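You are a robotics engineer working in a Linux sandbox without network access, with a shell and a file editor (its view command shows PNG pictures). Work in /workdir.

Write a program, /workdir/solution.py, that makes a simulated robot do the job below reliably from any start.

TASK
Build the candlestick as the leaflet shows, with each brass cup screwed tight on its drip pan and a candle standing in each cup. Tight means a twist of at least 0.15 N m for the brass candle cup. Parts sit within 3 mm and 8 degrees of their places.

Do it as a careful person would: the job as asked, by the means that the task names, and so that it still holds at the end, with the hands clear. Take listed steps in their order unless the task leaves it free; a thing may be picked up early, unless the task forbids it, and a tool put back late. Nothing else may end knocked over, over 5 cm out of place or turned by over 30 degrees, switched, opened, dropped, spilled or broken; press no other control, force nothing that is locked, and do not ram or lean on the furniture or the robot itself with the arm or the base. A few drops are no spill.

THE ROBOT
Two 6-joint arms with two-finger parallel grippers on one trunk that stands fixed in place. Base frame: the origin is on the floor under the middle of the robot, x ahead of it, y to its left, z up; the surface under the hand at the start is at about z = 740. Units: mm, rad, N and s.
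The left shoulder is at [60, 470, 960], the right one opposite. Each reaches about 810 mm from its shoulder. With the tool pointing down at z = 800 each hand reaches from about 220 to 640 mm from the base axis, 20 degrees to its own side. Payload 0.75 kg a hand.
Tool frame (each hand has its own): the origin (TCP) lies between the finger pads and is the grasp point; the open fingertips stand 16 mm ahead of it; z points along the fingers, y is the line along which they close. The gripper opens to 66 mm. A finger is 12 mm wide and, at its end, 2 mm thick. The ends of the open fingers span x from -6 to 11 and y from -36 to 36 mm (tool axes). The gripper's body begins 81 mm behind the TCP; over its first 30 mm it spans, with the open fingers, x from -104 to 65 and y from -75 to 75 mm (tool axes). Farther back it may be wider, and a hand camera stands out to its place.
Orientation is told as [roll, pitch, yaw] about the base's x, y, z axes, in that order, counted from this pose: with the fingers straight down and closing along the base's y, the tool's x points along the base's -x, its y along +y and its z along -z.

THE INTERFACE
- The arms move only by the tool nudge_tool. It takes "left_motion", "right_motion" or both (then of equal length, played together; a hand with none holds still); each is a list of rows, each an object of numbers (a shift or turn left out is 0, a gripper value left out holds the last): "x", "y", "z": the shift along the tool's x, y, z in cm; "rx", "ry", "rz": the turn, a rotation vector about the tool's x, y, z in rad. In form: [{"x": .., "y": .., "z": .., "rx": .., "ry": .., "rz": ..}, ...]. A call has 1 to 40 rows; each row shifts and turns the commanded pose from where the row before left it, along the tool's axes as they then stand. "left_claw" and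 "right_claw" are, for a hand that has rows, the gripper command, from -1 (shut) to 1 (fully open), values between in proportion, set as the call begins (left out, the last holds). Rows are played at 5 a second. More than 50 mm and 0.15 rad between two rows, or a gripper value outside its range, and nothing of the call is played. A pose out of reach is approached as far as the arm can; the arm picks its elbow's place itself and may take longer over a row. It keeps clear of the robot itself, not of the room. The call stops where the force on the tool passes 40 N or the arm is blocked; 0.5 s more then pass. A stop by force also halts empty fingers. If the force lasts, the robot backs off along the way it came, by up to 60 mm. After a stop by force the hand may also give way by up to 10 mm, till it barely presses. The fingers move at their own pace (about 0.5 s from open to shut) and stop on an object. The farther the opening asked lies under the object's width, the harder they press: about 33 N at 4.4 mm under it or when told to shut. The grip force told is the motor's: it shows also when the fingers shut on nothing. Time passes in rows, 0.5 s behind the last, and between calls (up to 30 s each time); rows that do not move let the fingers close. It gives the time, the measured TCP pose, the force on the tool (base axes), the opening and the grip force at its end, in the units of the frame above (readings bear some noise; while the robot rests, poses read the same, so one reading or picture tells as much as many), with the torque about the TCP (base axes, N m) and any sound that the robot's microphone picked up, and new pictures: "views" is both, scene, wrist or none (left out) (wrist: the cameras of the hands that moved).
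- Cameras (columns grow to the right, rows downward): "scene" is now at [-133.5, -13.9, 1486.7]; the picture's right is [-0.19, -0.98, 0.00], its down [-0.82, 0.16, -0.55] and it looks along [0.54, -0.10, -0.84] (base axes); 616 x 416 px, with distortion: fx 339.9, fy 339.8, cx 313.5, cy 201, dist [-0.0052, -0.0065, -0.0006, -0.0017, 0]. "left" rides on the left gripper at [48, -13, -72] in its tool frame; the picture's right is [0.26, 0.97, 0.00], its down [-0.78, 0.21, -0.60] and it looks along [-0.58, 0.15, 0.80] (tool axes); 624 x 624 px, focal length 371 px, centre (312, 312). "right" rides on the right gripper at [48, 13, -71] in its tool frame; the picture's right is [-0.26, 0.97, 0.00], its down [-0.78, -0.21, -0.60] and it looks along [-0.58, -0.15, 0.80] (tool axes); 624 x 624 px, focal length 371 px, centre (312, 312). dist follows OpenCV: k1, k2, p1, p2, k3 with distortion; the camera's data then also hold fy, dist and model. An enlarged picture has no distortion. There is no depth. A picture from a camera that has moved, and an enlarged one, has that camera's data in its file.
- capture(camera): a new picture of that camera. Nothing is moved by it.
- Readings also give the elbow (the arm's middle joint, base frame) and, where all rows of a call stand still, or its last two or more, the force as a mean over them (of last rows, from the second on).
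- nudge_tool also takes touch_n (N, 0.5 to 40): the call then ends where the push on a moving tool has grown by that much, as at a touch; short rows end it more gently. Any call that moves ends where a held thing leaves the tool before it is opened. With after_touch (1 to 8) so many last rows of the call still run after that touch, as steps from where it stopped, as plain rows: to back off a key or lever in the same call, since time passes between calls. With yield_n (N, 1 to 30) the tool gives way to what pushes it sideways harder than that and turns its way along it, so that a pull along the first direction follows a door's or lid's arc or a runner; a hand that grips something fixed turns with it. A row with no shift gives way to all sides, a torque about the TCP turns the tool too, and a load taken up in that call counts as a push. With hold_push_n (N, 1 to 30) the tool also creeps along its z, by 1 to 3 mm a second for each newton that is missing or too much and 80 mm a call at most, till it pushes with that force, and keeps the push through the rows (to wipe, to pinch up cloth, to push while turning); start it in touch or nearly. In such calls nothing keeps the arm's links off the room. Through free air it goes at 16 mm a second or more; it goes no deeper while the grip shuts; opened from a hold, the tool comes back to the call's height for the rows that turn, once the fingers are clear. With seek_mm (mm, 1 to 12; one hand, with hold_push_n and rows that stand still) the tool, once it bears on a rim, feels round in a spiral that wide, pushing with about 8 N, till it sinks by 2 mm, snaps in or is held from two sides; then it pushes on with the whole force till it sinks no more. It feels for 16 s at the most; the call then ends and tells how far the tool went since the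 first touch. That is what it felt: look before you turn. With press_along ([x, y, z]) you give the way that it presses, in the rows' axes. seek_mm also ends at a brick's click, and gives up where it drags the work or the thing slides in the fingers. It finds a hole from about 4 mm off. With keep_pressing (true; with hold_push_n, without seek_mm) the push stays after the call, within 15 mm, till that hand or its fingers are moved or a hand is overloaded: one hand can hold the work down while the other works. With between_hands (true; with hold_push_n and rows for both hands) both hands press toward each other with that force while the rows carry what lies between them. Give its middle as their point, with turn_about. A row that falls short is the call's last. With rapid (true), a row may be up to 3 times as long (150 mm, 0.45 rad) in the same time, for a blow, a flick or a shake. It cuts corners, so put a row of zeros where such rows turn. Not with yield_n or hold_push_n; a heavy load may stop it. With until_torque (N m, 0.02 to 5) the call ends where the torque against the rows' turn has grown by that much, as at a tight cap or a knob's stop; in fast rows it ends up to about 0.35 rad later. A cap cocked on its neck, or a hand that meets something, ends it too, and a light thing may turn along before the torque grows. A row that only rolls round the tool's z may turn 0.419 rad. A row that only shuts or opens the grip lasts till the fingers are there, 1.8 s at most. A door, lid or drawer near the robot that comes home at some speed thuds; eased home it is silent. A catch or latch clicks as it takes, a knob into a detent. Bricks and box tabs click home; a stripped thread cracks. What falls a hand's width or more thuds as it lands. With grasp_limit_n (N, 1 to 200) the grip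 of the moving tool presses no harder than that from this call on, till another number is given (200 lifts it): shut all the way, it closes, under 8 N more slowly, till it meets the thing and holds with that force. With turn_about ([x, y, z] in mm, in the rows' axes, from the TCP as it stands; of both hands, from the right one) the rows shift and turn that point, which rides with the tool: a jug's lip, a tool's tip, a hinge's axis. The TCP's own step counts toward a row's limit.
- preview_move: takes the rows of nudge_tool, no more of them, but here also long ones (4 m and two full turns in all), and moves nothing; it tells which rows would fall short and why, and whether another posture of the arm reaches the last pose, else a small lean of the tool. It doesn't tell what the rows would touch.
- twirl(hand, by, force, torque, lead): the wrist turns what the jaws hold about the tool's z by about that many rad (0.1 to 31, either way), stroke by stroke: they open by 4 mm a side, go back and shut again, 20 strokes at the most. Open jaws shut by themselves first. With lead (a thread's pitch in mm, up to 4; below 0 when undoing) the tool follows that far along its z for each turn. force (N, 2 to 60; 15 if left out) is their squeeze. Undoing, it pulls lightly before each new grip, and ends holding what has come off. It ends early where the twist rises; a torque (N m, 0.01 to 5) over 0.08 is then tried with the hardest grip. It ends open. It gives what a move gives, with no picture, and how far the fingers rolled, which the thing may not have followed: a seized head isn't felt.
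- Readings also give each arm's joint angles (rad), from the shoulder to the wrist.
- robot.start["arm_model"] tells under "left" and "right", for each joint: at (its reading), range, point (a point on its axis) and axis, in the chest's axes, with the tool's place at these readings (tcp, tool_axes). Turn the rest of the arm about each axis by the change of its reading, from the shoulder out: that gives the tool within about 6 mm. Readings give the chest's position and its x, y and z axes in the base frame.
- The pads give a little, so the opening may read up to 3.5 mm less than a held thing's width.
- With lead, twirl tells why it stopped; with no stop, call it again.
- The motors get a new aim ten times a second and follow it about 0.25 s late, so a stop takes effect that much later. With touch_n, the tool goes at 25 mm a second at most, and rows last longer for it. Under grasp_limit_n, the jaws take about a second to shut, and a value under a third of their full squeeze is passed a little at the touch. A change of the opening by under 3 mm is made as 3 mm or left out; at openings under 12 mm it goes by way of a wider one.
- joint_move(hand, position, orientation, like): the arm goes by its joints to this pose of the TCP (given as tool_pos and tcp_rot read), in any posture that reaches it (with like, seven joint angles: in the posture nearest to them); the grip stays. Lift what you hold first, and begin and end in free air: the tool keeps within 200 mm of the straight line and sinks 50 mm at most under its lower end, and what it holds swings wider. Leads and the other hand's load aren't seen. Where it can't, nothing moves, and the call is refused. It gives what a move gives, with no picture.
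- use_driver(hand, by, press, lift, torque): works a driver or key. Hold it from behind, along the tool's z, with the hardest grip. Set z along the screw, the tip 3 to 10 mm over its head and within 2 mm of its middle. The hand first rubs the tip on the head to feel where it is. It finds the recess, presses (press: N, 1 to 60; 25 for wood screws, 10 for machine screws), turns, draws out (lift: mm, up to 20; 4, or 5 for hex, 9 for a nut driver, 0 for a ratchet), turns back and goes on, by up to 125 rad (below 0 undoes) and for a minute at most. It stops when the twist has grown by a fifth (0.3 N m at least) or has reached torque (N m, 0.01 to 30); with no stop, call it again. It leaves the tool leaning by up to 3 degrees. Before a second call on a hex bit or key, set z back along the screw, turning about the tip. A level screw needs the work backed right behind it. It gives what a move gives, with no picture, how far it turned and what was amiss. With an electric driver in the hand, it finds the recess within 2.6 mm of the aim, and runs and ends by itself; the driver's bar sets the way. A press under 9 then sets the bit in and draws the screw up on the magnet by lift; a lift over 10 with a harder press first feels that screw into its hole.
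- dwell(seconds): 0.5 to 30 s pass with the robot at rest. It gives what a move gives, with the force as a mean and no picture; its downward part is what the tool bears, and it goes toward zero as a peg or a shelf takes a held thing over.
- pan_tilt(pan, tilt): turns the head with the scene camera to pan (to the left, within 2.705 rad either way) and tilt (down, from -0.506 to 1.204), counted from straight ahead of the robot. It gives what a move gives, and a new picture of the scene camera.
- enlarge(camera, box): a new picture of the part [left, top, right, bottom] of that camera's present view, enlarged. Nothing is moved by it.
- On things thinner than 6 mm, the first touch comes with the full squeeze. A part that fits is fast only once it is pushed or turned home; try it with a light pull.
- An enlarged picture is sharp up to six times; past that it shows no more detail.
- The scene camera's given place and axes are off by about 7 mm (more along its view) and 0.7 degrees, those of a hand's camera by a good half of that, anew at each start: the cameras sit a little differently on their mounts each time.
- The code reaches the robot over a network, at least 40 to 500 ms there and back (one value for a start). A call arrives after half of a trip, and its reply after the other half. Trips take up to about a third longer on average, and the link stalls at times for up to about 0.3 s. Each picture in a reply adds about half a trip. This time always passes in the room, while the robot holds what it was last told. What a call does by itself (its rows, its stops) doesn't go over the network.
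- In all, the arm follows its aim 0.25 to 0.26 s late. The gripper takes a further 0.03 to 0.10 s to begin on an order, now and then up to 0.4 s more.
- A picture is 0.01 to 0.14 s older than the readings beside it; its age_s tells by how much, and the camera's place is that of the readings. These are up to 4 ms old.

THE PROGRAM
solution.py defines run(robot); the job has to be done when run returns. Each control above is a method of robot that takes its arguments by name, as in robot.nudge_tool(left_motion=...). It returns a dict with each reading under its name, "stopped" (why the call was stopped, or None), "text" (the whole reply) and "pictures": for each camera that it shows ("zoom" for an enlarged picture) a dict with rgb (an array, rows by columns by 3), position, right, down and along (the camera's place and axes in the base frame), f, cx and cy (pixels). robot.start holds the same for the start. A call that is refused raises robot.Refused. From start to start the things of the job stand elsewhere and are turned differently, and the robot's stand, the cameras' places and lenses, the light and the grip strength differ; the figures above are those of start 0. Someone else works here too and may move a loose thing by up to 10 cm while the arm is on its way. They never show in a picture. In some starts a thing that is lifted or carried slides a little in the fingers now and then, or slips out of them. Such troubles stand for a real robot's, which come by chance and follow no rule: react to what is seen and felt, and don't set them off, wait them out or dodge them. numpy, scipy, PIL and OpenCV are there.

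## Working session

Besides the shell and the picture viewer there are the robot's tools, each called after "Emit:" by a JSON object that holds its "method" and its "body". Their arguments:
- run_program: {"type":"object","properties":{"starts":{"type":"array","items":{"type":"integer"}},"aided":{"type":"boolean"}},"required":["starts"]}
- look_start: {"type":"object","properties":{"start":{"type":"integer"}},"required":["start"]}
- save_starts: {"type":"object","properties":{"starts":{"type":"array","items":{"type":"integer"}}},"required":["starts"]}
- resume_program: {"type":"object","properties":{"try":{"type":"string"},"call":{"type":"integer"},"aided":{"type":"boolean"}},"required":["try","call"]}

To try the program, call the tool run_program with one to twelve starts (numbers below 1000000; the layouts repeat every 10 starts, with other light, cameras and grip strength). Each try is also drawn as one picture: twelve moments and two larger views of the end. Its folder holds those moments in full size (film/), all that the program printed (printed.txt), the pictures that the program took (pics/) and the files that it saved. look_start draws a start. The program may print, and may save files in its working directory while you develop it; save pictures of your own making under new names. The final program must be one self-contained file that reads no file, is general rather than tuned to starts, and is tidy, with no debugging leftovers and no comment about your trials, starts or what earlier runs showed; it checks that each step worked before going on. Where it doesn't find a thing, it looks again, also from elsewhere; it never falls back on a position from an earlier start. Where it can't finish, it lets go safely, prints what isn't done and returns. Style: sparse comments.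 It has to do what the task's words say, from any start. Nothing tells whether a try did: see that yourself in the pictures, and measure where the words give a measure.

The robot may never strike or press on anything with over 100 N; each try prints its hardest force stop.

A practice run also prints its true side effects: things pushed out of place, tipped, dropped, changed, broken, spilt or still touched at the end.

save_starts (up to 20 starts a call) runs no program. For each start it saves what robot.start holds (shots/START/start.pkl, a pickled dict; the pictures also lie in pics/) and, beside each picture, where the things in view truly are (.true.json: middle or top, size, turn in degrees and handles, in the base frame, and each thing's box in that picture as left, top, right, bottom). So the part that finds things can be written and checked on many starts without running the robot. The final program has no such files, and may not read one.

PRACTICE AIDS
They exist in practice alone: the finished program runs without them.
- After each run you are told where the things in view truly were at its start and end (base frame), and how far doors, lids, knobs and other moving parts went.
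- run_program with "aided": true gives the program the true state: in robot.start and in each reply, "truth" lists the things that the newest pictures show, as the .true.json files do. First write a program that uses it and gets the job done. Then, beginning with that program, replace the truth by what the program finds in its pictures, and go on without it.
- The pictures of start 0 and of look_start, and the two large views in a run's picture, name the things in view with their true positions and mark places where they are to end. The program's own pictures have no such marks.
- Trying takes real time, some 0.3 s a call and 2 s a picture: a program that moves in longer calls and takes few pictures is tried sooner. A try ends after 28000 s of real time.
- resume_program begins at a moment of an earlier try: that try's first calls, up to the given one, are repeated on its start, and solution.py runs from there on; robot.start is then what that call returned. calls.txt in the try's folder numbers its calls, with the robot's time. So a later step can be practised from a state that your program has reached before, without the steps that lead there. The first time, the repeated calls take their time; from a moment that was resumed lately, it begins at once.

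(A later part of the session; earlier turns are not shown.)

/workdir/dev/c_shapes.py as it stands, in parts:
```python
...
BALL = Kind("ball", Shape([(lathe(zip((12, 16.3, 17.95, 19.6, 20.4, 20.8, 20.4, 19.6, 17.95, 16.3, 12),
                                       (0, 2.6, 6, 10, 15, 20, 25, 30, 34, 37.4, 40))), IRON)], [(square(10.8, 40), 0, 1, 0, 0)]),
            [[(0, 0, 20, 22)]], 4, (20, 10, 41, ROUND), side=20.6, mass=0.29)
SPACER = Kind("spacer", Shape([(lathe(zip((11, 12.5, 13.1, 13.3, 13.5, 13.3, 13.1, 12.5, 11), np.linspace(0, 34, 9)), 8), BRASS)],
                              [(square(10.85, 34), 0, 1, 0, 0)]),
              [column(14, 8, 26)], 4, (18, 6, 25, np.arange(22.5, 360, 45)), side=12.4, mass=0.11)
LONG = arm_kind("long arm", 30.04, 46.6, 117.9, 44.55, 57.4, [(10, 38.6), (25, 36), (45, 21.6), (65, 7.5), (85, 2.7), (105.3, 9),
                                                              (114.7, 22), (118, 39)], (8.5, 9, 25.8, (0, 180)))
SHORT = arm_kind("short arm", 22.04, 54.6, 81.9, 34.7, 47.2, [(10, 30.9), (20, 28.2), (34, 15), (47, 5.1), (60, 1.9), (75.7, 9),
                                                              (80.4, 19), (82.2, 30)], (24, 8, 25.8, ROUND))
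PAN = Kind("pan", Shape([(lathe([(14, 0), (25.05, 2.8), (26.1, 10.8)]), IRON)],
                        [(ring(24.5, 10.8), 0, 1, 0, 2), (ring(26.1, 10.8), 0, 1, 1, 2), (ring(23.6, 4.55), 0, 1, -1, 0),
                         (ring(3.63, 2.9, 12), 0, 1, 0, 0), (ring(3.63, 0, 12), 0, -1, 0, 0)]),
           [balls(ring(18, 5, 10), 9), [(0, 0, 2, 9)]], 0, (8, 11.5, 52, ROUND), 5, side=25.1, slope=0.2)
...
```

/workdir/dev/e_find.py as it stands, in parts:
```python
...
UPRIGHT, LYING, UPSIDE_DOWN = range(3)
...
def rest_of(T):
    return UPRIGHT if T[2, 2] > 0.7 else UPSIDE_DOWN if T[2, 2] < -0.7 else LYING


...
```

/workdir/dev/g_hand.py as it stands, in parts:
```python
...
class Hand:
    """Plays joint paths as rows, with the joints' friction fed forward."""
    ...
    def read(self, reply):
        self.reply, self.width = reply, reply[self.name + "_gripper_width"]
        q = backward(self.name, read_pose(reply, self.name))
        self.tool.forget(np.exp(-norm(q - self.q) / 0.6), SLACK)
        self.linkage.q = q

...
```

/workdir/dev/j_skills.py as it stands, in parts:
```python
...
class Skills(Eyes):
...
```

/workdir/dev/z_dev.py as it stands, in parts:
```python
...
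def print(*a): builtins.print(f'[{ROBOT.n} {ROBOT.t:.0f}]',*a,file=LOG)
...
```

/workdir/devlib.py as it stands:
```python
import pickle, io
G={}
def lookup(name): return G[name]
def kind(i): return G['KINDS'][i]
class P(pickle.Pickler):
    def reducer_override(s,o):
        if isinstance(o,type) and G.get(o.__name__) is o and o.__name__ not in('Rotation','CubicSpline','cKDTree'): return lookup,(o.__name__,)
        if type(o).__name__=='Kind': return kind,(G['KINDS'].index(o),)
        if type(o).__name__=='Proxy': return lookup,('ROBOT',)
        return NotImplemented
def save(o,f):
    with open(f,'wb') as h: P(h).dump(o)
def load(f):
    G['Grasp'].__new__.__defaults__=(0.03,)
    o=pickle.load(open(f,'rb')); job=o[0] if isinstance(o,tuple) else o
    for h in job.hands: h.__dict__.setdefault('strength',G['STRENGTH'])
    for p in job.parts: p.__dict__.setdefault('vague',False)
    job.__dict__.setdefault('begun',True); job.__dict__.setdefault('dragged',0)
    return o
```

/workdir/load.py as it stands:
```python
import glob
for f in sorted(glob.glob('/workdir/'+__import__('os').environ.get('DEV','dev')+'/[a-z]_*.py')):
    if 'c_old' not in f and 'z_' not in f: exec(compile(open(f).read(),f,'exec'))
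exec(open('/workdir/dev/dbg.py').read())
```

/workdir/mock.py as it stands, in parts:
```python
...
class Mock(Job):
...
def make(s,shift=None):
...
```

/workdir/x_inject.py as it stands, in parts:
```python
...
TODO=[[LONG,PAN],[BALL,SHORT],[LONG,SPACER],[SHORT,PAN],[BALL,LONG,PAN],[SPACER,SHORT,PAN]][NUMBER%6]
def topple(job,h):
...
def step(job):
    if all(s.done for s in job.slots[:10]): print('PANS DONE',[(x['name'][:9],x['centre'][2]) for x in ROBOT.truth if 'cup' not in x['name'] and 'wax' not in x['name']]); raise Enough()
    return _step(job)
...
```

```bash
cd /workdir && cat mock.py | head -90; cat ck.py
```

```text
exec(open('/workdir/load.py').read())
import time, traceback, os
class R: pass
def follow(self,path,pace=1.0,opening=None,look=False,free=True):
    self.robot.t+=len(self.timed(path,pace))*0.2+1.1; self.linkage.q=np.array(path[-1])
    self.robot.worst=min(self.robot.worst,leeway(np.array(path)).min())
    if opening is not None: self.width=opening
Hand.follow=follow
def grip(self,opening,look=False):
    self.width=opening or self.robot.want; self.robot.t+=1.5; return self.width
Hand.grip=grip
def step(self,dq,look=False): self.linkage.q=self.q+dq; self.robot.t+=1.3
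Hand.step=step
def sink(self,point,target,*a,**k): self.linkage.q=self.solve(shifted(self.T,target-apply(self.T,point))); self.robot.t+=4; return True
Hand.sink=sink
def topview(job,text=''):
    img=np.full((330,570,3),255,np.uint8); P=lambda s:(int((620-s[1])/2),int((830-s[0])/2))
    for s in job.ground.spheres: cv2.circle(img,P(s),int(s[3]/2),(200,)*3 if s[3]<20 else (255,200,200),-1)
    if job.site is not None:
        for s in job.planned_spheres(job.site,CANDLE): cv2.circle(img,P(s),int(s[3]/2),(200,255,200),-1)
    for p in job.parts:
        if p.known:
            for s in p.spheres: cv2.circle(img,P(s),max(1,int(s[3]/2)),{LEAFLET:(255,200,200),RACK:(90,140,190),CANDLE:(0,200,255),CUP:(0,90,200) if rest_of(p.T) else (200,0,200),SPACER:(0,140,140)}.get(p.kind,(60,60,60)),-1)
    cv2.putText(img,text,(3,15),0,.5,(0,0,0)); return img
class Mock(Job):
    def look(self,hand,*s):
        f=R(); f.believed=True; f.points=99; f.share=1; self.fits={p:f for p in self.parts}; return True
    def look_for(self,hand,part):
        if part.kind is PAN and rest_of(part.T)==LYING: part.lay(resting(PAN,UPRIGHT,part.middle-26*part.T[:3,2]),1,.01)
        return True
    def sees_candlestick(self): return True
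    def signs_of_miss(self,*a): return 0
    def pick(self,hand,part,grasp,*a):
        self.robot.want=grasp.width; G=part.T@grasp.G; self.note=f"{hand.name[0]}:{part.kind.name[:3]}{'~' if rest_of(part.T) else ''}{'!' if grasp.opening<grasp.width+13 else ''}({np.degrees(np.arccos(np.clip(-G[2,2],-1,1))):.0f}"
        o=overload(hand,G,grasp); self.note+=f'S{o:.0f}' if o else ''
        return super().pick(hand,part,grasp,*a)
    def rehearse(self,*a,**k):
        t=time.process_time(); c=super().rehearse(*a,**k); self.reh.append(f"{c:.0f}/{time.process_time()-t:.0f}s"); return c
    def let_go(self,hand,opening=None):
        self.log.append(self.note+f">{np.degrees(np.arccos(np.clip(-hand.T[2,2],-1,1))):.0f})"); return super().let_go(hand,opening)
    def screw_on(self,hand,slot,spin): self.robot.t+=90; self.fit_on(hand,slot,spin)
    def settle(self,*a): self.log[-1]+='*'; super().settle(*a)
    def search(self): raise Trouble('search')
    def survey(self): pass
def make(s,shift=None):
    r=R(); r.start=pickle.load(open(f'/workdir/shots/{s}/start.pkl','rb')); r.t=0; r.worst=9
    job=Mock(r); job.log=[]; job.reh=[]
    d=pickle.load(open(f'/workdir/runs/006_start{s}/survey.pkl','rb')); v=View.stitched(d['tiles'][1:],1100)
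    det=pickle.load(open(f'/workdir/det/det{s}.pkl','rb')); tf=[t for t in d['truth'] if 'foot' in t['name']][0]['centre']
    off=(np.array(tf)-[T for n,T in det if n=='foot'][0][:3,3])*(1,1,0)+(0 if shift is None else shift); v.T=shifted(v.T,off)
    job.scene=Node(job.belief,None,v.T,np.eye(6))
    for n,T in det: next(p for p in job.parts if p.kind.name==n and not p.known).lay(shifted(T,off),1,.01)
    job.wide=View.of(d['tiles'][0]); job.belief.P[job.scene.at,job.scene.at]=np.eye(6)*1e-8; job.wide.T=job.scene.T; lf=job.parts[-1]; lf.lay(leaflet_in(job.wide),10,.02); job.measure(v,job.scene,lf,least=.3); job.ground=Ground(v,Colours(v),job.bodies(job.scene))
    for h in job.hands: h.linkage.q=h.solve(job.parking(h)); job.parked.add(h.name)
    return job
if __name__=='__main__':
    ims=[]
    for a in sys.argv[1:]:
        s=int(a); rng=np.random.default_rng(s); job=make(s%10,None if s<10 else rng.normal(0,10,3)*(1,1,0)); t0=time.time(); mid=None
        if s>=10:
            for h in job.hands: h.linkage.bias=rng.normal(0,1,9)*[.018,.004,.006,.05,.025,.045,4,4,2]
        try:
            job.choose_site(); first=topview(job,a)
            for i in range(70):
                if not job.step(): break
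                if os.environ.get('REGRIP') and job.slots[1].done and job.dragged<2: job.post_felt=False
                if mid is None and job.slots[0].done: mid=topview(job)
            res='OK' if i<69 else 'LOOP'
        except Trouble as e: res='FAIL '+str(e); first=first if job.site is not None else topview(job,a)
        print(s,res,len(job.log),'site',job.site[:2,3].round() if job.site is not None else None,f'cpu {time.time()-t0:.0f} sim {job.robot.t:.0f} lee {job.robot.worst:.2f}',' '.join(r.split('/')[0].replace('inf','-') for r in job.reh),flush=True)
        if os.environ.get('V') or res!='OK': print('   ',' '.join(job.log))
        ims.append(np.hstack([first,topview(job) if mid is None else mid,topview(job)]))
    cv2.imwrite(os.environ.get('O','m.png'),np.vstack(ims[:5]))
exec(open('/workdir/load.py').read())
import devlib
devlib.G=globals(); ROBOT=None
np.set_printoptions(suppress=True,linewidth=200,precision=2)
def ck(run,n,c='c'): return devlib.load(f'/workdir/runs/{run}/{c}{n}.pkl')
```

```bash
cd /workdir && cat > t60.py <<'EOF'
exec(open('mock.py').read().split("if __name__")[0])
src=open('x_inject.py').read().split('_pick=Skills.pick')[0]
exec(src)
Hand.play=lambda *a,**k:None
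class RB: truth=[]
ROBOT=RB(); truth_of=lambda p:None
_p=Mock.pick
def pick(job,h,p,g,d):
    r=_p(job,h,p,g,d)
    if r and not d and p.kind in TODO and rest_of(p.T)==UPRIGHT and next(s for s in job.slots if not s.done).kind is p.kind:
        q,w=h.q.copy(),h.width; t=time.time()
        if topple(job,h): TODO.remove(p.kind)
        print('  cpu',round(time.time()-t,1)); h.linkage.q=q; h.width=w
    return r
Mock.pick=pick
for a in sys.argv[1:]:
    s=int(a); job=make(s); job.site=np.load(f'/workdir/det/site{s}.npy'); TODO=[LONG,SHORT,BALL,SPACER,PAN]; print('start',s)
    while TODO and not job.slots[9].done: job.step()
EOF
export OMP_NUM_THREADS=1; (python3 t60.py 0 2 4 > a.txt 2>&1 & python3 t60.py 1 3 7 > b.txt 2>&1; wait); cat a.txt b.txt | grep -v INJECTED | paste -sd' ' | sed 's/start/\nstart/g' | cut -c1-700
```

```text
start 0 INJECT ball 60 30 [ 673.8  -414.49  798.79]   cpu 0.1 INJECT long arm 40 15 [ 334.   -250.    787.83]   cpu 0.4 INJECT spacer 50 50 [ 664.31 -166.08  814.71]   cpu 0.1 INJECT short arm 40 0 [362.79 128.83 772.06]   cpu 0.2 INJECT none for pan   cpu 0.1 INJECT pan 105 30 [528.56 189.18 802.55]   cpu 0.1 
start 2 INJECT ball 60 30 [ 361.   -106.    798.82]   cpu 0.2 INJECT long arm 40 0 [ 365.5  -157.03  772.83]   cpu 0.2 INJECT spacer 50 15 [ 480.51 -229.59  779.71]   cpu 0.2 INJECT short arm 40 0 [695.68 439.87 772.06]   cpu 0.2 INJECT pan 105 50 [541.   380.   822.55]   cpu 0.1 
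start 4 INJECT ball 60 0 [ 302.5  -139.03  768.79]   cpu 0.3 INJECT long arm 40 15 [388.   236.   787.83]   cpu 0.2 INJECT spacer 50 15 [444.22 -74.62 779.71]   cpu 1.2 INJECT short arm 40 30 [626.31 159.09 802.06]   cpu 0.2 INJECT none for pan   cpu 0.1 INJECT pan 105 110 [585.05 370.17 882.55]   cpu 0.1 
start 1 INJECT ball 60 50 [513.91 -22.66 818.79]   cpu 0.1 INJECT long arm 40 0 [329.5  202.97 772.83]   cpu 0.2 INJECT spacer 50 15 [377.53 -98.68 779.71]   cpu 0.2 INJECT short arm 48 0 [644.86 364.99 770.18]   cpu 0.1 INJECT pan 105 80 [424.71 311.7  852.61]   cpu 1.0 
start 3 INJECT ball 60 80 [ 692.81 -330.82  848.79]   cpu 0.1 INJECT long arm 40 0 [383.5  269.03 772.83]   cpu 0.2 INJECT spacer 50 110 [ 708.67 -194.93  874.71]   cpu 0.1 INJECT short arm 40 0 [648.69 341.29 772.06]   cpu 0.1 INJECT none for pan   cpu 0.1 INJECT pan 105 110 [487.   236.   882.55]   cpu 0.1 
start 7 INJECT ball 70 30 [ 517.18 -134.1   797.84]   cpu 0.7 INJECT long arm 48 0 [307.   218.   770.85]   cpu 0.2 INJECT spacer 50 15 [ 446.79 -132.2   779.71]   cpu 0.2 INJECT short arm 48 0 [696.   401.2  770.18]   cpu 0.2 INJECT pan 105 110 [380.06 336.92 882.61]   cpu 0.1
```

Emit:
{"method": "run_program", "body": {"starts": [200,201,202,203,204,205,206,207,208,209,210,211], "aided": true}}

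```text
start 200: the program ran to its end; ended at 678 s after 338 calls; force stops 0; side effects: none; picture: runs/039_start200/film.png
truly, at the start (base frame, mm): candlestick foot middle [556.0, -28.0, 819.0], turned -9.0 degrees; iron ball middle [675.0, -402.0, 760.0], turned 21.0 degrees; long candle arm middle [310.0, -45.0, 769.0], turned -90.0 degrees; brass spacer middle [622.0, -162.0, 757.0], turned -176.0 degrees; short candle arm middle [377.0, 124.0, 767.0], turned 175.0 degrees; drip pan middle [345.0, 299.0, 745.0], turned 69.0 degrees; beeswax candle middle [377.0, -75.0, 779.0], turned -37.0 degrees; drip pan middle [626.0, 253.0, 745.0], turned -19.0 degrees; beeswax candle middle [344.0, -313.0, 779.0], turned 104.0 degrees; drip pan middle [529.0, 264.0, 745.0], turned 25.0 degrees; beeswax candle middle [526.0, -342.0, 779.0], turned -162.0 degrees; drip pan middle [387.0, 200.0, 745.0], turned 64.0 degrees; beeswax candle middle [481.0, -221.0, 779.0], turned -45.0 degrees; drip pan middle [534.0, 181.0, 745.0], turned -3.0 degrees; beeswax candle middle [517.0, -134.0, 779.0], turned -18.0 degrees; brass candle cup middle [404.0, 29.0, 753.0], turned -19.0 degrees
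truly, at the end (base frame, mm): candlestick foot middle [328.0, -50.0, 819.0], turned 0.0 degrees; iron ball middle [328.0, -50.0, 782.0], turned 1.0 degrees; long candle arm middle [442.0, -143.0, 769.0], turned 46.0 degrees; brass spacer middle [622.0, -162.0, 757.0], turned -176.0 degrees; short candle arm middle [377.0, 124.0, 767.0], turned 175.0 degrees; drip pan middle [345.0, 299.0, 745.0], turned 69.0 degrees; beeswax candle middle [413.0, -266.0, 779.0], turned 37.0 degrees; drip pan middle [626.0, 253.0, 745.0], turned -19.0 degrees; beeswax candle middle [344.0, -313.0, 779.0], turned 104.0 degrees; drip pan middle [529.0, 264.0, 745.0], turned 25.0 degrees; beeswax candle middle [526.0, -342.0, 779.0], turned -162.0 degrees; drip pan middle [387.0, 200.0, 745.0], turned 64.0 degrees; beeswax candle middle [481.0, -221.0, 779.0], turned -45.0 degrees; drip pan middle [534.0, 181.0, 745.0], turned -3.0 degrees; beeswax candle middle [517.0, -134.0, 779.0], turned -18.0 degrees; brass candle cup middle [434.0, 62.0, 757.0], turned 121.0 degrees
calls 338 cpu 82 undone 18

start 201: the program ran to its end; ended at 1385 s after 664 calls; force stops 0; side effects: none; picture: runs/039_start201/film.png
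truly, at the start (base frame, mm): candlestick foot middle [536.0, 152.0, 819.0], turned -73.0 degrees; iron ball middle [517.0, -20.0, 760.0], turned -104.0 degrees; long candle arm middle [378.0, 114.0, 769.0], turned 67.0 degrees; brass spacer middle [383.0, -95.0, 757.0], turned -159.0 degrees; short candle arm middle [726.0, 365.0, 767.0], turned 28.0 degrees; drip pan middle [351.0, 441.0, 745.0], turned -80.0 degrees; beeswax candle middle [529.0, -264.0, 779.0], turned -38.0 degrees; drip pan middle [316.0, 334.0, 745.0], turned -96.0 degrees; beeswax candle middle [319.0, -43.0, 779.0], turned -9.0 degrees; drip pan middle [471.0, 309.0, 745.0], turned 38.0 degrees; beeswax candle middle [431.0, -118.0, 779.0], turned 130.0 degrees; drip pan middle [556.0, 310.0, 745.0], turned -179.0 degrees; beeswax candle middle [480.0, -201.0, 779.0], turned 49.0 degrees; drip pan middle [663.0, 510.0, 745.0], turned -159.0 degrees; beeswax candle middle [468.0, -243.0, 779.0], turned 13.0 degrees; brass candle cup middle [286.0, -161.0, 753.0], turned 62.0 degrees
truly, at the end (base frame, mm): candlestick foot middle [362.0, 57.0, 819.0], turned -77.0 degrees; iron ball middle [362.0, 57.0, 782.0], turned -75.0 degrees; long candle arm middle [362.0, 58.0, 800.0], turned 14.0 degrees; brass spacer middle [362.0, 58.0, 835.0], turned -77.0 degrees; short candle arm middle [362.0, 58.0, 857.0], turned 103.0 degrees; drip pan middle [345.0, 137.0, 869.0], turned 114.0 degrees; beeswax candle middle [529.0, -264.0, 779.0], turned -38.0 degrees; drip pan middle [248.0, 28.0, 821.0], turned -22.0 degrees; beeswax candle middle [364.0, -172.0, 779.0], turned 80.0 degrees; drip pan middle [476.0, 87.0, 821.0], turned 67.0 degrees; beeswax candle middle [431.0, -118.0, 779.0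], turned 130.0 degrees; drip pan middle [380.0, -23.0, 869.0], turned -58.0 degrees; beeswax candle middle [480.0, -201.0, 779.0], turned 49.0 degrees; drip pan middle [363.0, 58.0, 889.0], turned 34.0 degrees; beeswax candle middle [468.0, -243.0, 779.0], turned 13.0 degrees; brass candle cup middle [314.0, -224.0, 757.0], turned -172.0 degrees
calls 664 cpu 125 undone 10

start 202: the program ran to its end; ended at 3216 s after 564 calls; force stops 0; side effects: none; picture: runs/039_start202/film.png
truly, at the start (base frame, mm): candlestick foot middle [489.0, 87.0, 819.0], turned -93.0 degrees; iron ball middle [459.0, -17.0, 760.0], turned 1.0 degrees; long candle arm middle [328.0, -79.0, 769.0], turned -103.0 degrees; brass spacer middle [529.0, -233.0, 757.0], turned 167.0 degrees; short candle arm middle [690.0, 440.0, 767.0], turned 49.0 degrees; drip pan middle [339.0, 240.0, 745.0], turned 174.0 degrees; beeswax candle middle [644.0, -240.0, 779.0], turned 122.0 degrees; drip pan middle [413.0, 327.0, 745.0], turned -3.0 degrees; beeswax candle middle [597.0, 74.0, 779.0], turned 114.0 degrees; drip pan middle [325.0, 326.0, 745.0], turned 4.0 degrees; beeswax candle middle [601.0, 23.0, 779.0], turned -144.0 degrees; drip pan middle [375.0, 128.0, 745.0], turned -178.0 degrees; beeswax candle middle [509.0, -70.0, 779.0], turned -98.0 degrees; drip pan middle [555.0, 253.0, 745.0], turned -71.0 degrees; beeswax candle middle [484.0, -284.0, 779.0], turned -148.0 degrees; brass candle cup middle [522.0, -149.0, 753.0], turned -126.0 degrees
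truly, at the end (base frame, mm): candlestick foot middle [340.0, -6.0, 819.0], turned -62.0 degrees; iron ball middle [340.0, -5.0, 782.0], turned -153.0 degrees; long candle arm middle [343.0, -145.0, 756.0], turned 63.0 degrees; brass spacer middle [529.0, -233.0, 757.0], turned 167.0 degrees; short candle arm middle [690.0, 440.0, 767.0], turned 49.0 degrees; drip pan middle [339.0, 240.0, 745.0], turned 174.0 degrees; beeswax candle middle [644.0, -240.0, 779.0], turned 122.0 degrees; drip pan middle [413.0, 327.0, 745.0], turned -3.0 degrees; beeswax candle middle [597.0, 74.0, 779.0], turned 114.0 degrees; drip pan middle [325.0, 326.0, 745.0], turned 4.0 degrees; beeswax candle middle [601.0, 23.0, 779.0], turned -144.0 degrees; drip pan middle [529.0, 375.0, 745.0], turned -29.0 degrees; beeswax candle middle [509.0, -70.0, 779.0], turned -98.0 degrees; drip pan middle [555.0, 253.0, 745.0], turned -71.0 degrees; beeswax candle middle [484.0, -284.0, 779.0], turned -148.0 degrees; brass candle cup middle [309.0, 175.0, 757.0], turned 158.0 degrees
calls 564 cpu 2008 undone 18

start 203: the program ran to its end; ended at 1132 s after 628 calls; force stops 0; side effects: none; picture: runs/039_start203/film.png
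truly, at the start (base frame, mm): candlestick foot middle [556.0, -15.0, 819.0], turned -78.0 degrees; iron ball middle [733.0, -261.0, 760.0], turned -75.0 degrees; long candle arm middle [374.0, -46.0, 769.0], turned -120.0 degrees; brass spacer middle [706.0, -192.0, 757.0], turned -45.0 degrees; short candle arm middle [671.0, 298.0, 767.0], turned -63.0 degrees; drip pan middle [438.0, 322.0, 745.0], turned 0.0 degrees; beeswax candle middle [515.0, -213.0, 779.0], turned 179.0 degrees; drip pan middle [563.0, 179.0, 745.0], turned -101.0 degrees; beeswax candle middle [395.0, -310.0, 779.0], turned -133.0 degrees; drip pan middle [366.0, 149.0, 745.0], turned 158.0 degrees; beeswax candle middle [696.0, -86.0, 779.0], turned -50.0 degrees; drip pan middle [471.0, 135.0, 745.0], turned -168.0 degrees; beeswax candle middle [480.0, -372.0, 779.0], turned -12.0 degrees; drip pan middle [552.0, 310.0, 745.0], turned -112.0 degrees; beeswax candle middle [567.0, -325.0, 779.0], turned -45.0 degrees; brass candle cup middle [454.0, -264.0, 753.0], turned -176.0 degrees
truly, at the end (base frame, mm): candlestick foot middle [366.0, -52.0, 819.0], turned -111.0 degrees; iron ball middle [366.0, -52.0, 782.0], turned -111.0 degrees; long candle arm middle [366.0, -52.0, 800.0], turned -21.0 degrees; brass spacer middle [366.0, -51.0, 835.0], turned -111.0 degrees; short candle arm middle [366.0, -51.0, 857.0], turned -111.0 degrees; drip pan middle [366.0, -52.0, 889.0], turned -156.0 degrees; beeswax candle middle [515.0, -213.0, 779.0], turned 179.0 degrees; drip pan middle [394.0, 26.0, 869.0], turned -153.0 degrees; beeswax candle middle [395.0, -310.0, 779.0], turned -133.0 degrees; drip pan middle [476.0, -94.0, 821.0], turned -136.0 degrees; beeswax candle middle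 [696.0, -86.0, 779.0], turned -50.0 degrees; drip pan middle [257.0, -9.0, 821.0], turned 141.0 degrees; beeswax candle middle [480.0, -372.0, 779.0], turned -12.0 degrees; drip pan middle [336.0, -129.0, 869.0], turned 76.0 degrees; beeswax candle middle [567.0, -325.0, 779.0], turned -45.0 degrees; brass candle cup middle [437.0, -232.0, 757.0], turned 22.0 degrees
calls 628 cpu 98 undone 10

start 204: the program ran to its end; ended at 1188 s after 619 calls; force stops 0; side effects: none; picture: runs/039_start204/film.png
truly, at the start (base frame, mm): candlestick foot middle [487.0, -15.0, 819.0], turned -88.0 degrees; iron ball middle [376.0, -31.0, 760.0], turned 141.0 degrees; long candle arm middle [307.0, -26.0, 769.0], turned -88.0 degrees; brass spacer middle [467.0, -115.0, 757.0], turned 50.0 degrees; short candle arm middle [628.0, 161.0, 767.0], turned 72.0 degrees; drip pan middle [608.0, 334.0, 745.0], turned 48.0 degrees; beeswax candle middle [501.0, 83.0, 779.0], turned -56.0 degrees; drip pan middle [537.0, 190.0, 745.0], turned -22.0 degrees; beeswax candle middle [714.0, -303.0, 779.0], turned 37.0 degrees; drip pan middle [512.0, 287.0, 745.0], turned -112.0 degrees; beeswax candle middle [600.0, -63.0, 779.0], turned 20.0 degrees; drip pan middle [289.0, 168.0, 745.0], turned -140.0 degrees; beeswax candle middle [390.0, -296.0, 779.0], turned 152.0 degrees; drip pan middle [381.0, 299.0, 745.0], turned -38.0 degrees; beeswax candle middle [287.0, -277.0, 779.0], turned -40.0 degrees; brass candle cup middle [373.0, 117.0, 753.0], turned -45.0 degrees
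truly, at the end (base frame, mm): candlestick foot middle [317.0, -22.0, 819.0], turned -117.0 degrees; iron ball middle [317.0, -22.0, 782.0], turned 62.0 degrees; long candle arm middle [317.0, -22.0, 800.0], turned 62.0 degrees; brass spacer middle [317.0, -22.0, 835.0], turned -118.0 degrees; short candle arm middle [317.0, -23.0, 857.0], turned -26.0 degrees; drip pan middle [317.0, -23.0, 889.0], turned 80.0 degrees; beeswax candle middle [451.0, 218.0, 779.0], turned 48.0 degrees; drip pan middle [245.0, 13.0, 869.0], turned 116.0 degrees; beeswax candle middle [714.0, -303.0, 779.0], turned 37.0 degrees; drip pan middle [374.0, 82.0, 821.0], turned -50.0 degrees; beeswax candle middle [345.0, -232.0, 779.0], turned -159.0 degrees; drip pan middle [262.0, -126.0, 821.0], turned -34.0 degrees; beeswax candle middle [390.0, -296.0, 779.0], turned 152.0 degrees; drip pan middle [391.0, -58.0, 869.0], turned 57.0 degrees; beeswax candle middle [287.0, -277.0, 779.0], turned -40.0 degrees; brass candle cup middle [381.0, -178.0, 757.0], turned -8.0 degrees
calls 619 cpu 82 undone 10

start 205: the program ran to its end; ended at 1231 s after 633 calls; force stops 0; side effects: none; picture: runs/039_start205/film.png
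truly, at the start (base frame, mm): candlestick foot middle [571.0, 80.0, 819.0], turned -103.0 degrees; iron ball middle [509.0, -205.0, 760.0], turned 97.0 degrees; long candle arm middle [305.0, 47.0, 769.0], turned 93.0 degrees; brass spacer middle [691.0, -145.0, 757.0], turned 103.0 degrees; short candle arm middle [611.0, 401.0, 767.0], turned 105.0 degrees; drip pan middle [508.0, 395.0, 745.0], turned 28.0 degrees; beeswax candle middle [453.0, 0.0, 779.0], turned 68.0 degrees; drip pan middle [305.0, 238.0, 745.0], turned 166.0 degrees; beeswax candle middle [367.0, 78.0, 779.0], turned -141.0 degrees; drip pan middle [613.0, 221.0, 745.0], turned -58.0 degrees; beeswax candle middle [469.0, -58.0, 779.0], turned -73.0 degrees; drip pan middle [513.0, 260.0, 745.0], turned 162.0 degrees; beeswax candle middle [535.0, -27.0, 779.0], turned 71.0 degrees; drip pan middle [395.0, 241.0, 745.0], turned 123.0 degrees; beeswax candle middle [428.0, -250.0, 779.0], turned 94.0 degrees; brass candle cup middle [305.0, -269.0, 753.0], turned 89.0 degrees
truly, at the end (base frame, mm): candlestick foot middle [315.0, 1.0, 819.0], turned -148.0 degrees; iron ball middle [315.0, 2.0, 782.0], turned 121.0 degrees; long candle arm middle [315.0, 2.0, 800.0], turned 122.0 degrees; brass spacer middle [315.0, 1.0, 835.0], turned -148.0 degrees; short candle arm middle [315.0, 1.0, 857.0], turned 33.0 degrees; drip pan middle [246.0, -43.0, 869.0], turned 77.0 degrees; beeswax candle middle [333.0, 358.0, 779.0], turned -67.0 degrees; drip pan middle [253.0, 101.0, 821.0], turned -41.0 degrees; beeswax candle middle [418.0, 343.0, 779.0], turned -82.0 degrees; drip pan middle [316.0, 1.0, 889.0], turned -129.0 degrees; beeswax candle middle [310.0, -213.0, 779.0], turned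 91.0 degrees; drip pan middle [378.0, -99.0, 821.0], turned 89.0 degrees; beeswax candle middle [469.0, -145.0, 779.0], turned 161.0 degrees; drip pan middle [385.0, 45.0, 869.0], turned -144.0 degrees; beeswax candle middle [428.0, -250.0, 779.0], turned 94.0 degrees; brass candle cup middle [291.0, -145.0, 757.0], turned -9.0 degrees
calls 633 cpu 90 undone 10

start 206: the program ran to its end; ended at 2111 s after 700 calls; force stops 0; side effects: none; picture: runs/039_start206/film.png
truly, at the start (base frame, mm): candlestick foot middle [513.0, 58.0, 819.0], turned -8.0 degrees; iron ball middle [389.0, -83.0, 760.0], turned -83.0 degrees; long candle arm middle [344.0, 152.0, 769.0], turned -89.0 degrees; brass spacer middle [284.0, -216.0, 757.0], turned -99.0 degrees; short candle arm middle [569.0, 194.0, 767.0], turned -161.0 degrees; drip pan middle [556.0, 456.0, 745.0], turned -173.0 degrees; beeswax candle middle [421.0, 253.0, 779.0], turned -108.0 degrees; drip pan middle [557.0, 329.0, 745.0], turned 64.0 degrees; beeswax candle middle [517.0, -75.0, 779.0], turned -142.0 degrees; drip pan middle [292.0, 337.0, 745.0], turned -94.0 degrees; beeswax candle middle [653.0, -142.0, 779.0], turned -84.0 degrees; drip pan middle [650.0, 330.0, 745.0], turned -106.0 degrees; beeswax candle middle [713.0, -192.0, 779.0], turned 12.0 degrees; drip pan middle [459.0, 333.0, 745.0], turned -131.0 degrees; beeswax candle middle [293.0, -166.0, 779.0], turned -11.0 degrees; brass candle cup middle [398.0, 101.0, 753.0], turned 169.0 degrees
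truly, at the end (base frame, mm): candlestick foot middle [363.0, 49.0, 819.0], turned 10.0 degrees; iron ball middle [363.0, 49.0, 782.0], turned -167.0 degrees; long candle arm middle [363.0, 48.0, 800.0], turned -166.0 degrees; brass spacer middle [363.0, 49.0, 835.0], turned -77.0 degrees; short candle arm middle [363.0, 49.0, 857.0], turned -79.0 degrees; drip pan middle [248.0, 20.0, 821.0], turned 142.0 degrees; beeswax candle middle [511.0, 396.0, 779.0], turned 87.0 degrees; drip pan middle [363.0, 49.0, 889.0], turned -128.0 degrees; beeswax candle middle [517.0, -75.0, 779.0], turned -142.0 degrees; drip pan middle [380.0, -31.0, 869.0], turned -7.0 degrees; beeswax candle middle [653.0, -142.0, 779.0], turned -84.0 degrees; drip pan middle [346.0, 129.0, 870.0], turned -152.0 degrees; beeswax candle middle [713.0, -192.0, 779.0], turned 12.0 degrees; drip pan middle [478.0, 77.0, 821.0], turned 167.0 degrees; beeswax candle middle [293.0, -166.0, 779.0], turned -11.0 degrees; brass candle cup middle [439.0, 194.0, 757.0], turned 134.0 degrees
calls 700 cpu 836 undone 10

start 207: the program ran to its end; ended at 1777 s after 930 calls; force stops 0; side effects: none; picture: runs/039_start207/film.png
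truly, at the start (base frame, mm): candlestick foot middle [549.0, 200.0, 819.0], turned 4.0 degrees; iron ball middle [513.0, -133.0, 760.0], turned 132.0 degrees; long candle arm middle [309.0, 80.0, 769.0], turned -90.0 degrees; brass spacer middle [444.0, -131.0, 757.0], turned 49.0 degrees; short candle arm middle [762.0, 381.0, 767.0], turned -32.0 degrees; drip pan middle [258.0, 475.0, 745.0], turned -65.0 degrees; beeswax candle middle [504.0, 54.0, 779.0], turned -68.0 degrees; drip pan middle [382.0, 340.0, 745.0], turned 176.0 degrees; beeswax candle middle [462.0, -190.0, 779.0], turned 175.0 degrees; drip pan middle [427.0, 243.0, 745.0], turned 69.0 degrees; beeswax candle middle [423.0, -31.0, 779.0], turned -16.0 degrees; drip pan middle [409.0, 148.0, 745.0], turned -166.0 degrees; beeswax candle middle [629.0, 65.0, 779.0], turned -11.0 degrees; drip pan middle [575.0, 318.0, 745.0], turned -112.0 degrees; beeswax candle middle [573.0, 83.0, 779.0], turned -117.0 degrees; brass candle cup middle [469.0, -21.0, 753.0], turned 0.0 degrees
truly, at the end (base frame, mm): candlestick foot middle [326.0, 6.0, 819.0], turned -23.0 degrees; iron ball middle [326.0, 6.0, 782.0], turned -111.0 degrees; long candle arm middle [326.0, 6.0, 800.0], turned -113.0 degrees; brass spacer middle [326.0, 6.0, 835.0], turned 158.0 degrees; short candle arm middle [326.0, 6.0, 857.0], turned 158.0 degrees; drip pan middle [401.0, -25.0, 869.0], turned 61.0 degrees; beeswax candle middle [462.0, -190.0, 779.0], turned 175.0 degrees; drip pan middle [281.0, -103.0, 821.0], turned 1.0 degrees; beeswax candle middle [378.0, -227.0, 779.0], turned 165.0 degrees; drip pan middle [249.0, 37.0, 869.0], turned 68.0 degrees; beeswax candle middle [629.0, 65.0, 779.0], turned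 -11.0 degrees; drip pan middle [326.0, 6.0, 889.0], turned -135.0 degrees; beeswax candle middle [573.0, 83.0, 779.0], turned -117.0 degrees; brass candle cup middle [317.0, 403.0, 757.0], turned -143.0 degrees; brass candle cup middle [306.0, -211.0, 757.0], turned 16.0 degrees; brass candle cup middle [355.0, 207.0, 757.0], turned -149.0 degrees
calls 930 cpu 140 undone 10

start 208: the program ran to its end; ended at 2832 s after 554 calls; force stops 0; side effects: none; picture: runs/039_start208/film.png
truly, at the start (base frame, mm): candlestick foot middle [487.0, -88.0, 819.0], turned -91.0 degrees; iron ball middle [664.0, -411.0, 760.0], turned 66.0 degrees; long candle arm middle [297.0, -78.0, 769.0], turned -88.0 degrees; brass spacer middle [317.0, -453.0, 757.0], turned 73.0 degrees; short candle arm middle [600.0, 87.0, 767.0], turned 68.0 degrees; drip pan middle [406.0, 156.0, 745.0], turned 59.0 degrees; beeswax candle middle [294.0, -341.0, 779.0], turned -58.0 degrees; drip pan middle [305.0, 163.0, 745.0], turned 26.0 degrees; beeswax candle middle [617.0, -88.0, 779.0], turned 167.0 degrees; drip pan middle [413.0, 242.0, 745.0], turned -92.0 degrees; beeswax candle middle [404.0, -249.0, 779.0], turned -34.0 degrees; drip pan middle [410.0, 29.0, 745.0], turned -18.0 degrees; beeswax candle middle [440.0, -205.0, 779.0], turned -86.0 degrees; drip pan middle [489.0, 173.0, 745.0], turned 76.0 degrees; beeswax candle middle [443.0, -321.0, 779.0], turned -99.0 degrees; brass candle cup middle [363.0, -136.0, 753.0], turned 75.0 degrees
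truly, at the end (base frame, mm): candlestick foot middle [359.0, -28.0, 819.0], turned -109.0 degrees; iron ball middle [359.0, -27.0, 782.0], turned -109.0 degrees; long candle arm middle [416.0, -164.0, 752.0], turned -2.0 degrees; brass spacer middle [317.0, -453.0, 757.0], turned 73.0 degrees; short candle arm middle [600.0, 87.0, 767.0], turned 68.0 degrees; drip pan middle [406.0, 156.0, 745.0], turned 59.0 degrees; beeswax candle middle [294.0, -341.0, 779.0], turned -58.0 degrees; drip pan middle [305.0, 163.0, 745.0], turned 26.0 degrees; beeswax candle middle [617.0, -88.0, 779.0], turned 167.0 degrees; drip pan middle [413.0, 242.0, 745.0], turned -92.0 degrees; beeswax candle middle [404.0, -249.0, 779.0], turned -34.0 degrees; drip pan middle [471.0, -430.0, 745.0], turned -4.0 degrees; beeswax candle middle [503.0, -267.0, 779.0], turned 123.0 degrees; drip pan middle [489.0, 173.0, 745.0], turned 76.0 degrees; beeswax candle middle [443.0, -321.0, 779.0], turned -99.0 degrees; brass candle cup middle [320.0, 239.0, 757.0], turned 142.0 degrees
calls 554 cpu 1647 undone 18

start 209: the program ran to its end; ended at 1183 s after 615 calls; force stops 0; side effects: none; picture: runs/039_start209/film.png
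truly, at the start (base frame, mm): candlestick foot middle [481.0, -106.0, 819.0], turned -93.0 degrees; iron ball middle [606.0, -159.0, 760.0], turned 160.0 degrees; long candle arm middle [269.0, -146.0, 769.0], turned -90.0 degrees; brass spacer middle [469.0, -278.0, 757.0], turned 170.0 degrees; short candle arm middle [690.0, 244.0, 767.0], turned -106.0 degrees; drip pan middle [413.0, 43.0, 745.0], turned 8.0 degrees; beeswax candle middle [631.0, 25.0, 779.0], turned -37.0 degrees; drip pan middle [308.0, 240.0, 745.0], turned 17.0 degrees; beeswax candle middle [283.0, -451.0, 779.0], turned -32.0 degrees; drip pan middle [536.0, 11.0, 745.0], turned -94.0 degrees; beeswax candle middle [672.0, -472.0, 779.0], turned -22.0 degrees; drip pan middle [471.0, 190.0, 745.0], turned 69.0 degrees; beeswax candle middle [655.0, -343.0, 779.0], turned 175.0 degrees; drip pan middle [570.0, 164.0, 745.0], turned 13.0 degrees; beeswax candle middle [516.0, -359.0, 779.0], turned 78.0 degrees; brass candle cup middle [348.0, -104.0, 753.0], turned -71.0 degrees
truly, at the end (base frame, mm): candlestick foot middle [365.0, -26.0, 819.0], turned -125.0 degrees; iron ball middle [365.0, -26.0, 782.0], turned -124.0 degrees; long candle arm middle [365.0, -25.0, 800.0], turned -37.0 degrees; brass spacer middle [365.0, -26.0, 835.0], turned 54.0 degrees; short candle arm middle [365.0, -26.0, 857.0], turned 56.0 degrees; drip pan middle [319.0, -94.0, 869.0], turned 141.0 degrees; drip pan middle [271.0, 45.0, 821.0], turned -66.0 degrees; beeswax candle middle [283.0, -451.0, 779.0], turned -32.0 degrees; drip pan middle [365.0, -26.0, 889.0], turned -127.0 degrees; beeswax candle middle [672.0, -472.0, 779.0], turned -22.0 degrees; drip pan middle [411.0, 43.0, 869.0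], turned 154.0 degrees; beeswax candle middle [655.0, -343.0, 779.0], turned 175.0 degrees; drip pan middle [460.0, -96.0, 821.0], turned -99.0 degrees; beeswax candle middle [516.0, -359.0, 779.0], turned 78.0 degrees; brass candle cup middle [393.0, 176.0, 757.0], turned 110.0 degrees; brass candle cup middle [446.0, -431.0, 757.0], turned 165.0 degrees
calls 615 cpu 92 undone 10

start 210: the program ran to its end; ended at 2262 s after 350 calls; force stops 0; side effects: none; picture: runs/039_start210/film.png
truly, at the start (base frame, mm): candlestick foot middle [556.0, -28.0, 819.0], turned -9.0 degrees; iron ball middle [675.0, -402.0, 760.0], turned 21.0 degrees; long candle arm middle [310.0, -45.0, 769.0], turned -90.0 degrees; brass spacer middle [622.0, -162.0, 757.0], turned -176.0 degrees; short candle arm middle [377.0, 124.0, 767.0], turned 175.0 degrees; drip pan middle [345.0, 299.0, 745.0], turned 69.0 degrees; beeswax candle middle [377.0, -75.0, 779.0], turned -37.0 degrees; drip pan middle [626.0, 253.0, 745.0], turned -19.0 degrees; beeswax candle middle [344.0, -313.0, 779.0], turned 104.0 degrees; drip pan middle [529.0, 264.0, 745.0], turned 25.0 degrees; beeswax candle middle [526.0, -342.0, 779.0], turned -162.0 degrees; drip pan middle [387.0, 200.0, 745.0], turned 64.0 degrees; beeswax candle middle [481.0, -221.0, 779.0], turned -45.0 degrees; drip pan middle [534.0, 181.0, 745.0], turned -3.0 degrees; beeswax candle middle [517.0, -134.0, 779.0], turned -18.0 degrees; brass candle cup middle [404.0, 29.0, 753.0], turned -19.0 degrees
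truly, at the end (base frame, mm): candlestick foot middle [324.0, -48.0, 819.0], turned -15.0 degrees; iron ball middle [324.0, -48.0, 782.0], turned -15.0 degrees; long candle arm middle [390.0, -236.0, 769.0], turned -68.0 degrees; brass spacer middle [622.0, -162.0, 757.0], turned -176.0 degrees; short candle arm middle [377.0, 124.0, 767.0], turned 175.0 degrees; drip pan middle [345.0, 299.0, 745.0], turned 69.0 degrees; beeswax candle middle [422.0, -266.0, 779.0], turned -62.0 degrees; drip pan middle [626.0, 253.0, 745.0], turned -19.0 degrees; beeswax candle middle [344.0, -313.0, 779.0], turned 104.0 degrees; drip pan middle [529.0, 264.0, 745.0], turned 25.0 degrees; beeswax candle middle [526.0, -342.0, 779.0], turned -162.0 degrees; drip pan middle [387.0, 200.0, 745.0], turned 64.0 degrees; beeswax candle middle [481.0, -221.0, 779.0], turned -45.0 degrees; drip pan middle [534.0, 181.0, 745.0], turned -3.0 degrees; beeswax candle middle [517.0, -134.0, 779.0], turned -18.0 degrees; brass candle cup middle [448.0, 63.0, 757.0], turned 122.0 degrees
calls 350 cpu 1586 undone 18

start 211: the program ran to its end; ended at 1305 s after 688 calls; force stops 0; side effects: none; picture: runs/039_start211/film.png
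truly, at the start (base frame, mm): candlestick foot middle [536.0, 152.0, 819.0], turned -73.0 degrees; iron ball middle [517.0, -20.0, 760.0], turned -104.0 degrees; long candle arm middle [378.0, 114.0, 769.0], turned 67.0 degrees; brass spacer middle [383.0, -95.0, 757.0], turned -159.0 degrees; short candle arm middle [726.0, 365.0, 767.0], turned 28.0 degrees; drip pan middle [351.0, 441.0, 745.0], turned -80.0 degrees; beeswax candle middle [529.0, -264.0, 779.0], turned -38.0 degrees; drip pan middle [316.0, 334.0, 745.0], turned -96.0 degrees; beeswax candle middle [319.0, -43.0, 779.0], turned -9.0 degrees; drip pan middle [471.0, 309.0, 745.0], turned 38.0 degrees; beeswax candle middle [431.0, -118.0, 779.0], turned 130.0 degrees; drip pan middle [556.0, 310.0, 745.0], turned -179.0 degrees; beeswax candle middle [480.0, -201.0, 779.0], turned 49.0 degrees; drip pan middle [663.0, 510.0, 745.0], turned -159.0 degrees; beeswax candle middle [468.0, -243.0, 779.0], turned 13.0 degrees; brass candle cup middle [286.0, -161.0, 753.0], turned 62.0 degrees
truly, at the end (base frame, mm): candlestick foot middle [330.0, 48.0, 819.0], turned -77.0 degrees; iron ball middle [330.0, 47.0, 782.0], turned 12.0 degrees; long candle arm middle [330.0, 48.0, 800.0], turned 102.0 degrees; brass spacer middle [330.0, 48.0, 835.0], turned 103.0 degrees; short candle arm middle [330.0, 47.0, 857.0], turned -167.0 degrees; drip pan middle [250.0, 29.0, 869.0], turned -113.0 degrees; beeswax candle middle [529.0, -264.0, 779.0], turned -38.0 degrees; drip pan middle [356.0, -68.0, 821.0], turned -9.0 degrees; beeswax candle middle [325.0, -235.0, 779.0], turned 21.0 degrees; drip pan middle [305.0, 162.0, 821.0], turned 20.0 degrees; beeswax candle middle [431.0, -118.0, 779.0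], turned 130.0 degrees; drip pan middle [410.0, 64.0, 869.0], turned -47.0 degrees; beeswax candle middle [480.0, -201.0, 779.0], turned 49.0 degrees; drip pan middle [330.0, 47.0, 889.0], turned 150.0 degrees; beeswax candle middle [468.0, -243.0, 779.0], turned 13.0 degrees; brass candle cup middle [545.0, 413.0, 757.0], turned 173.0 degrees
calls 688 cpu 142 undone 10
```

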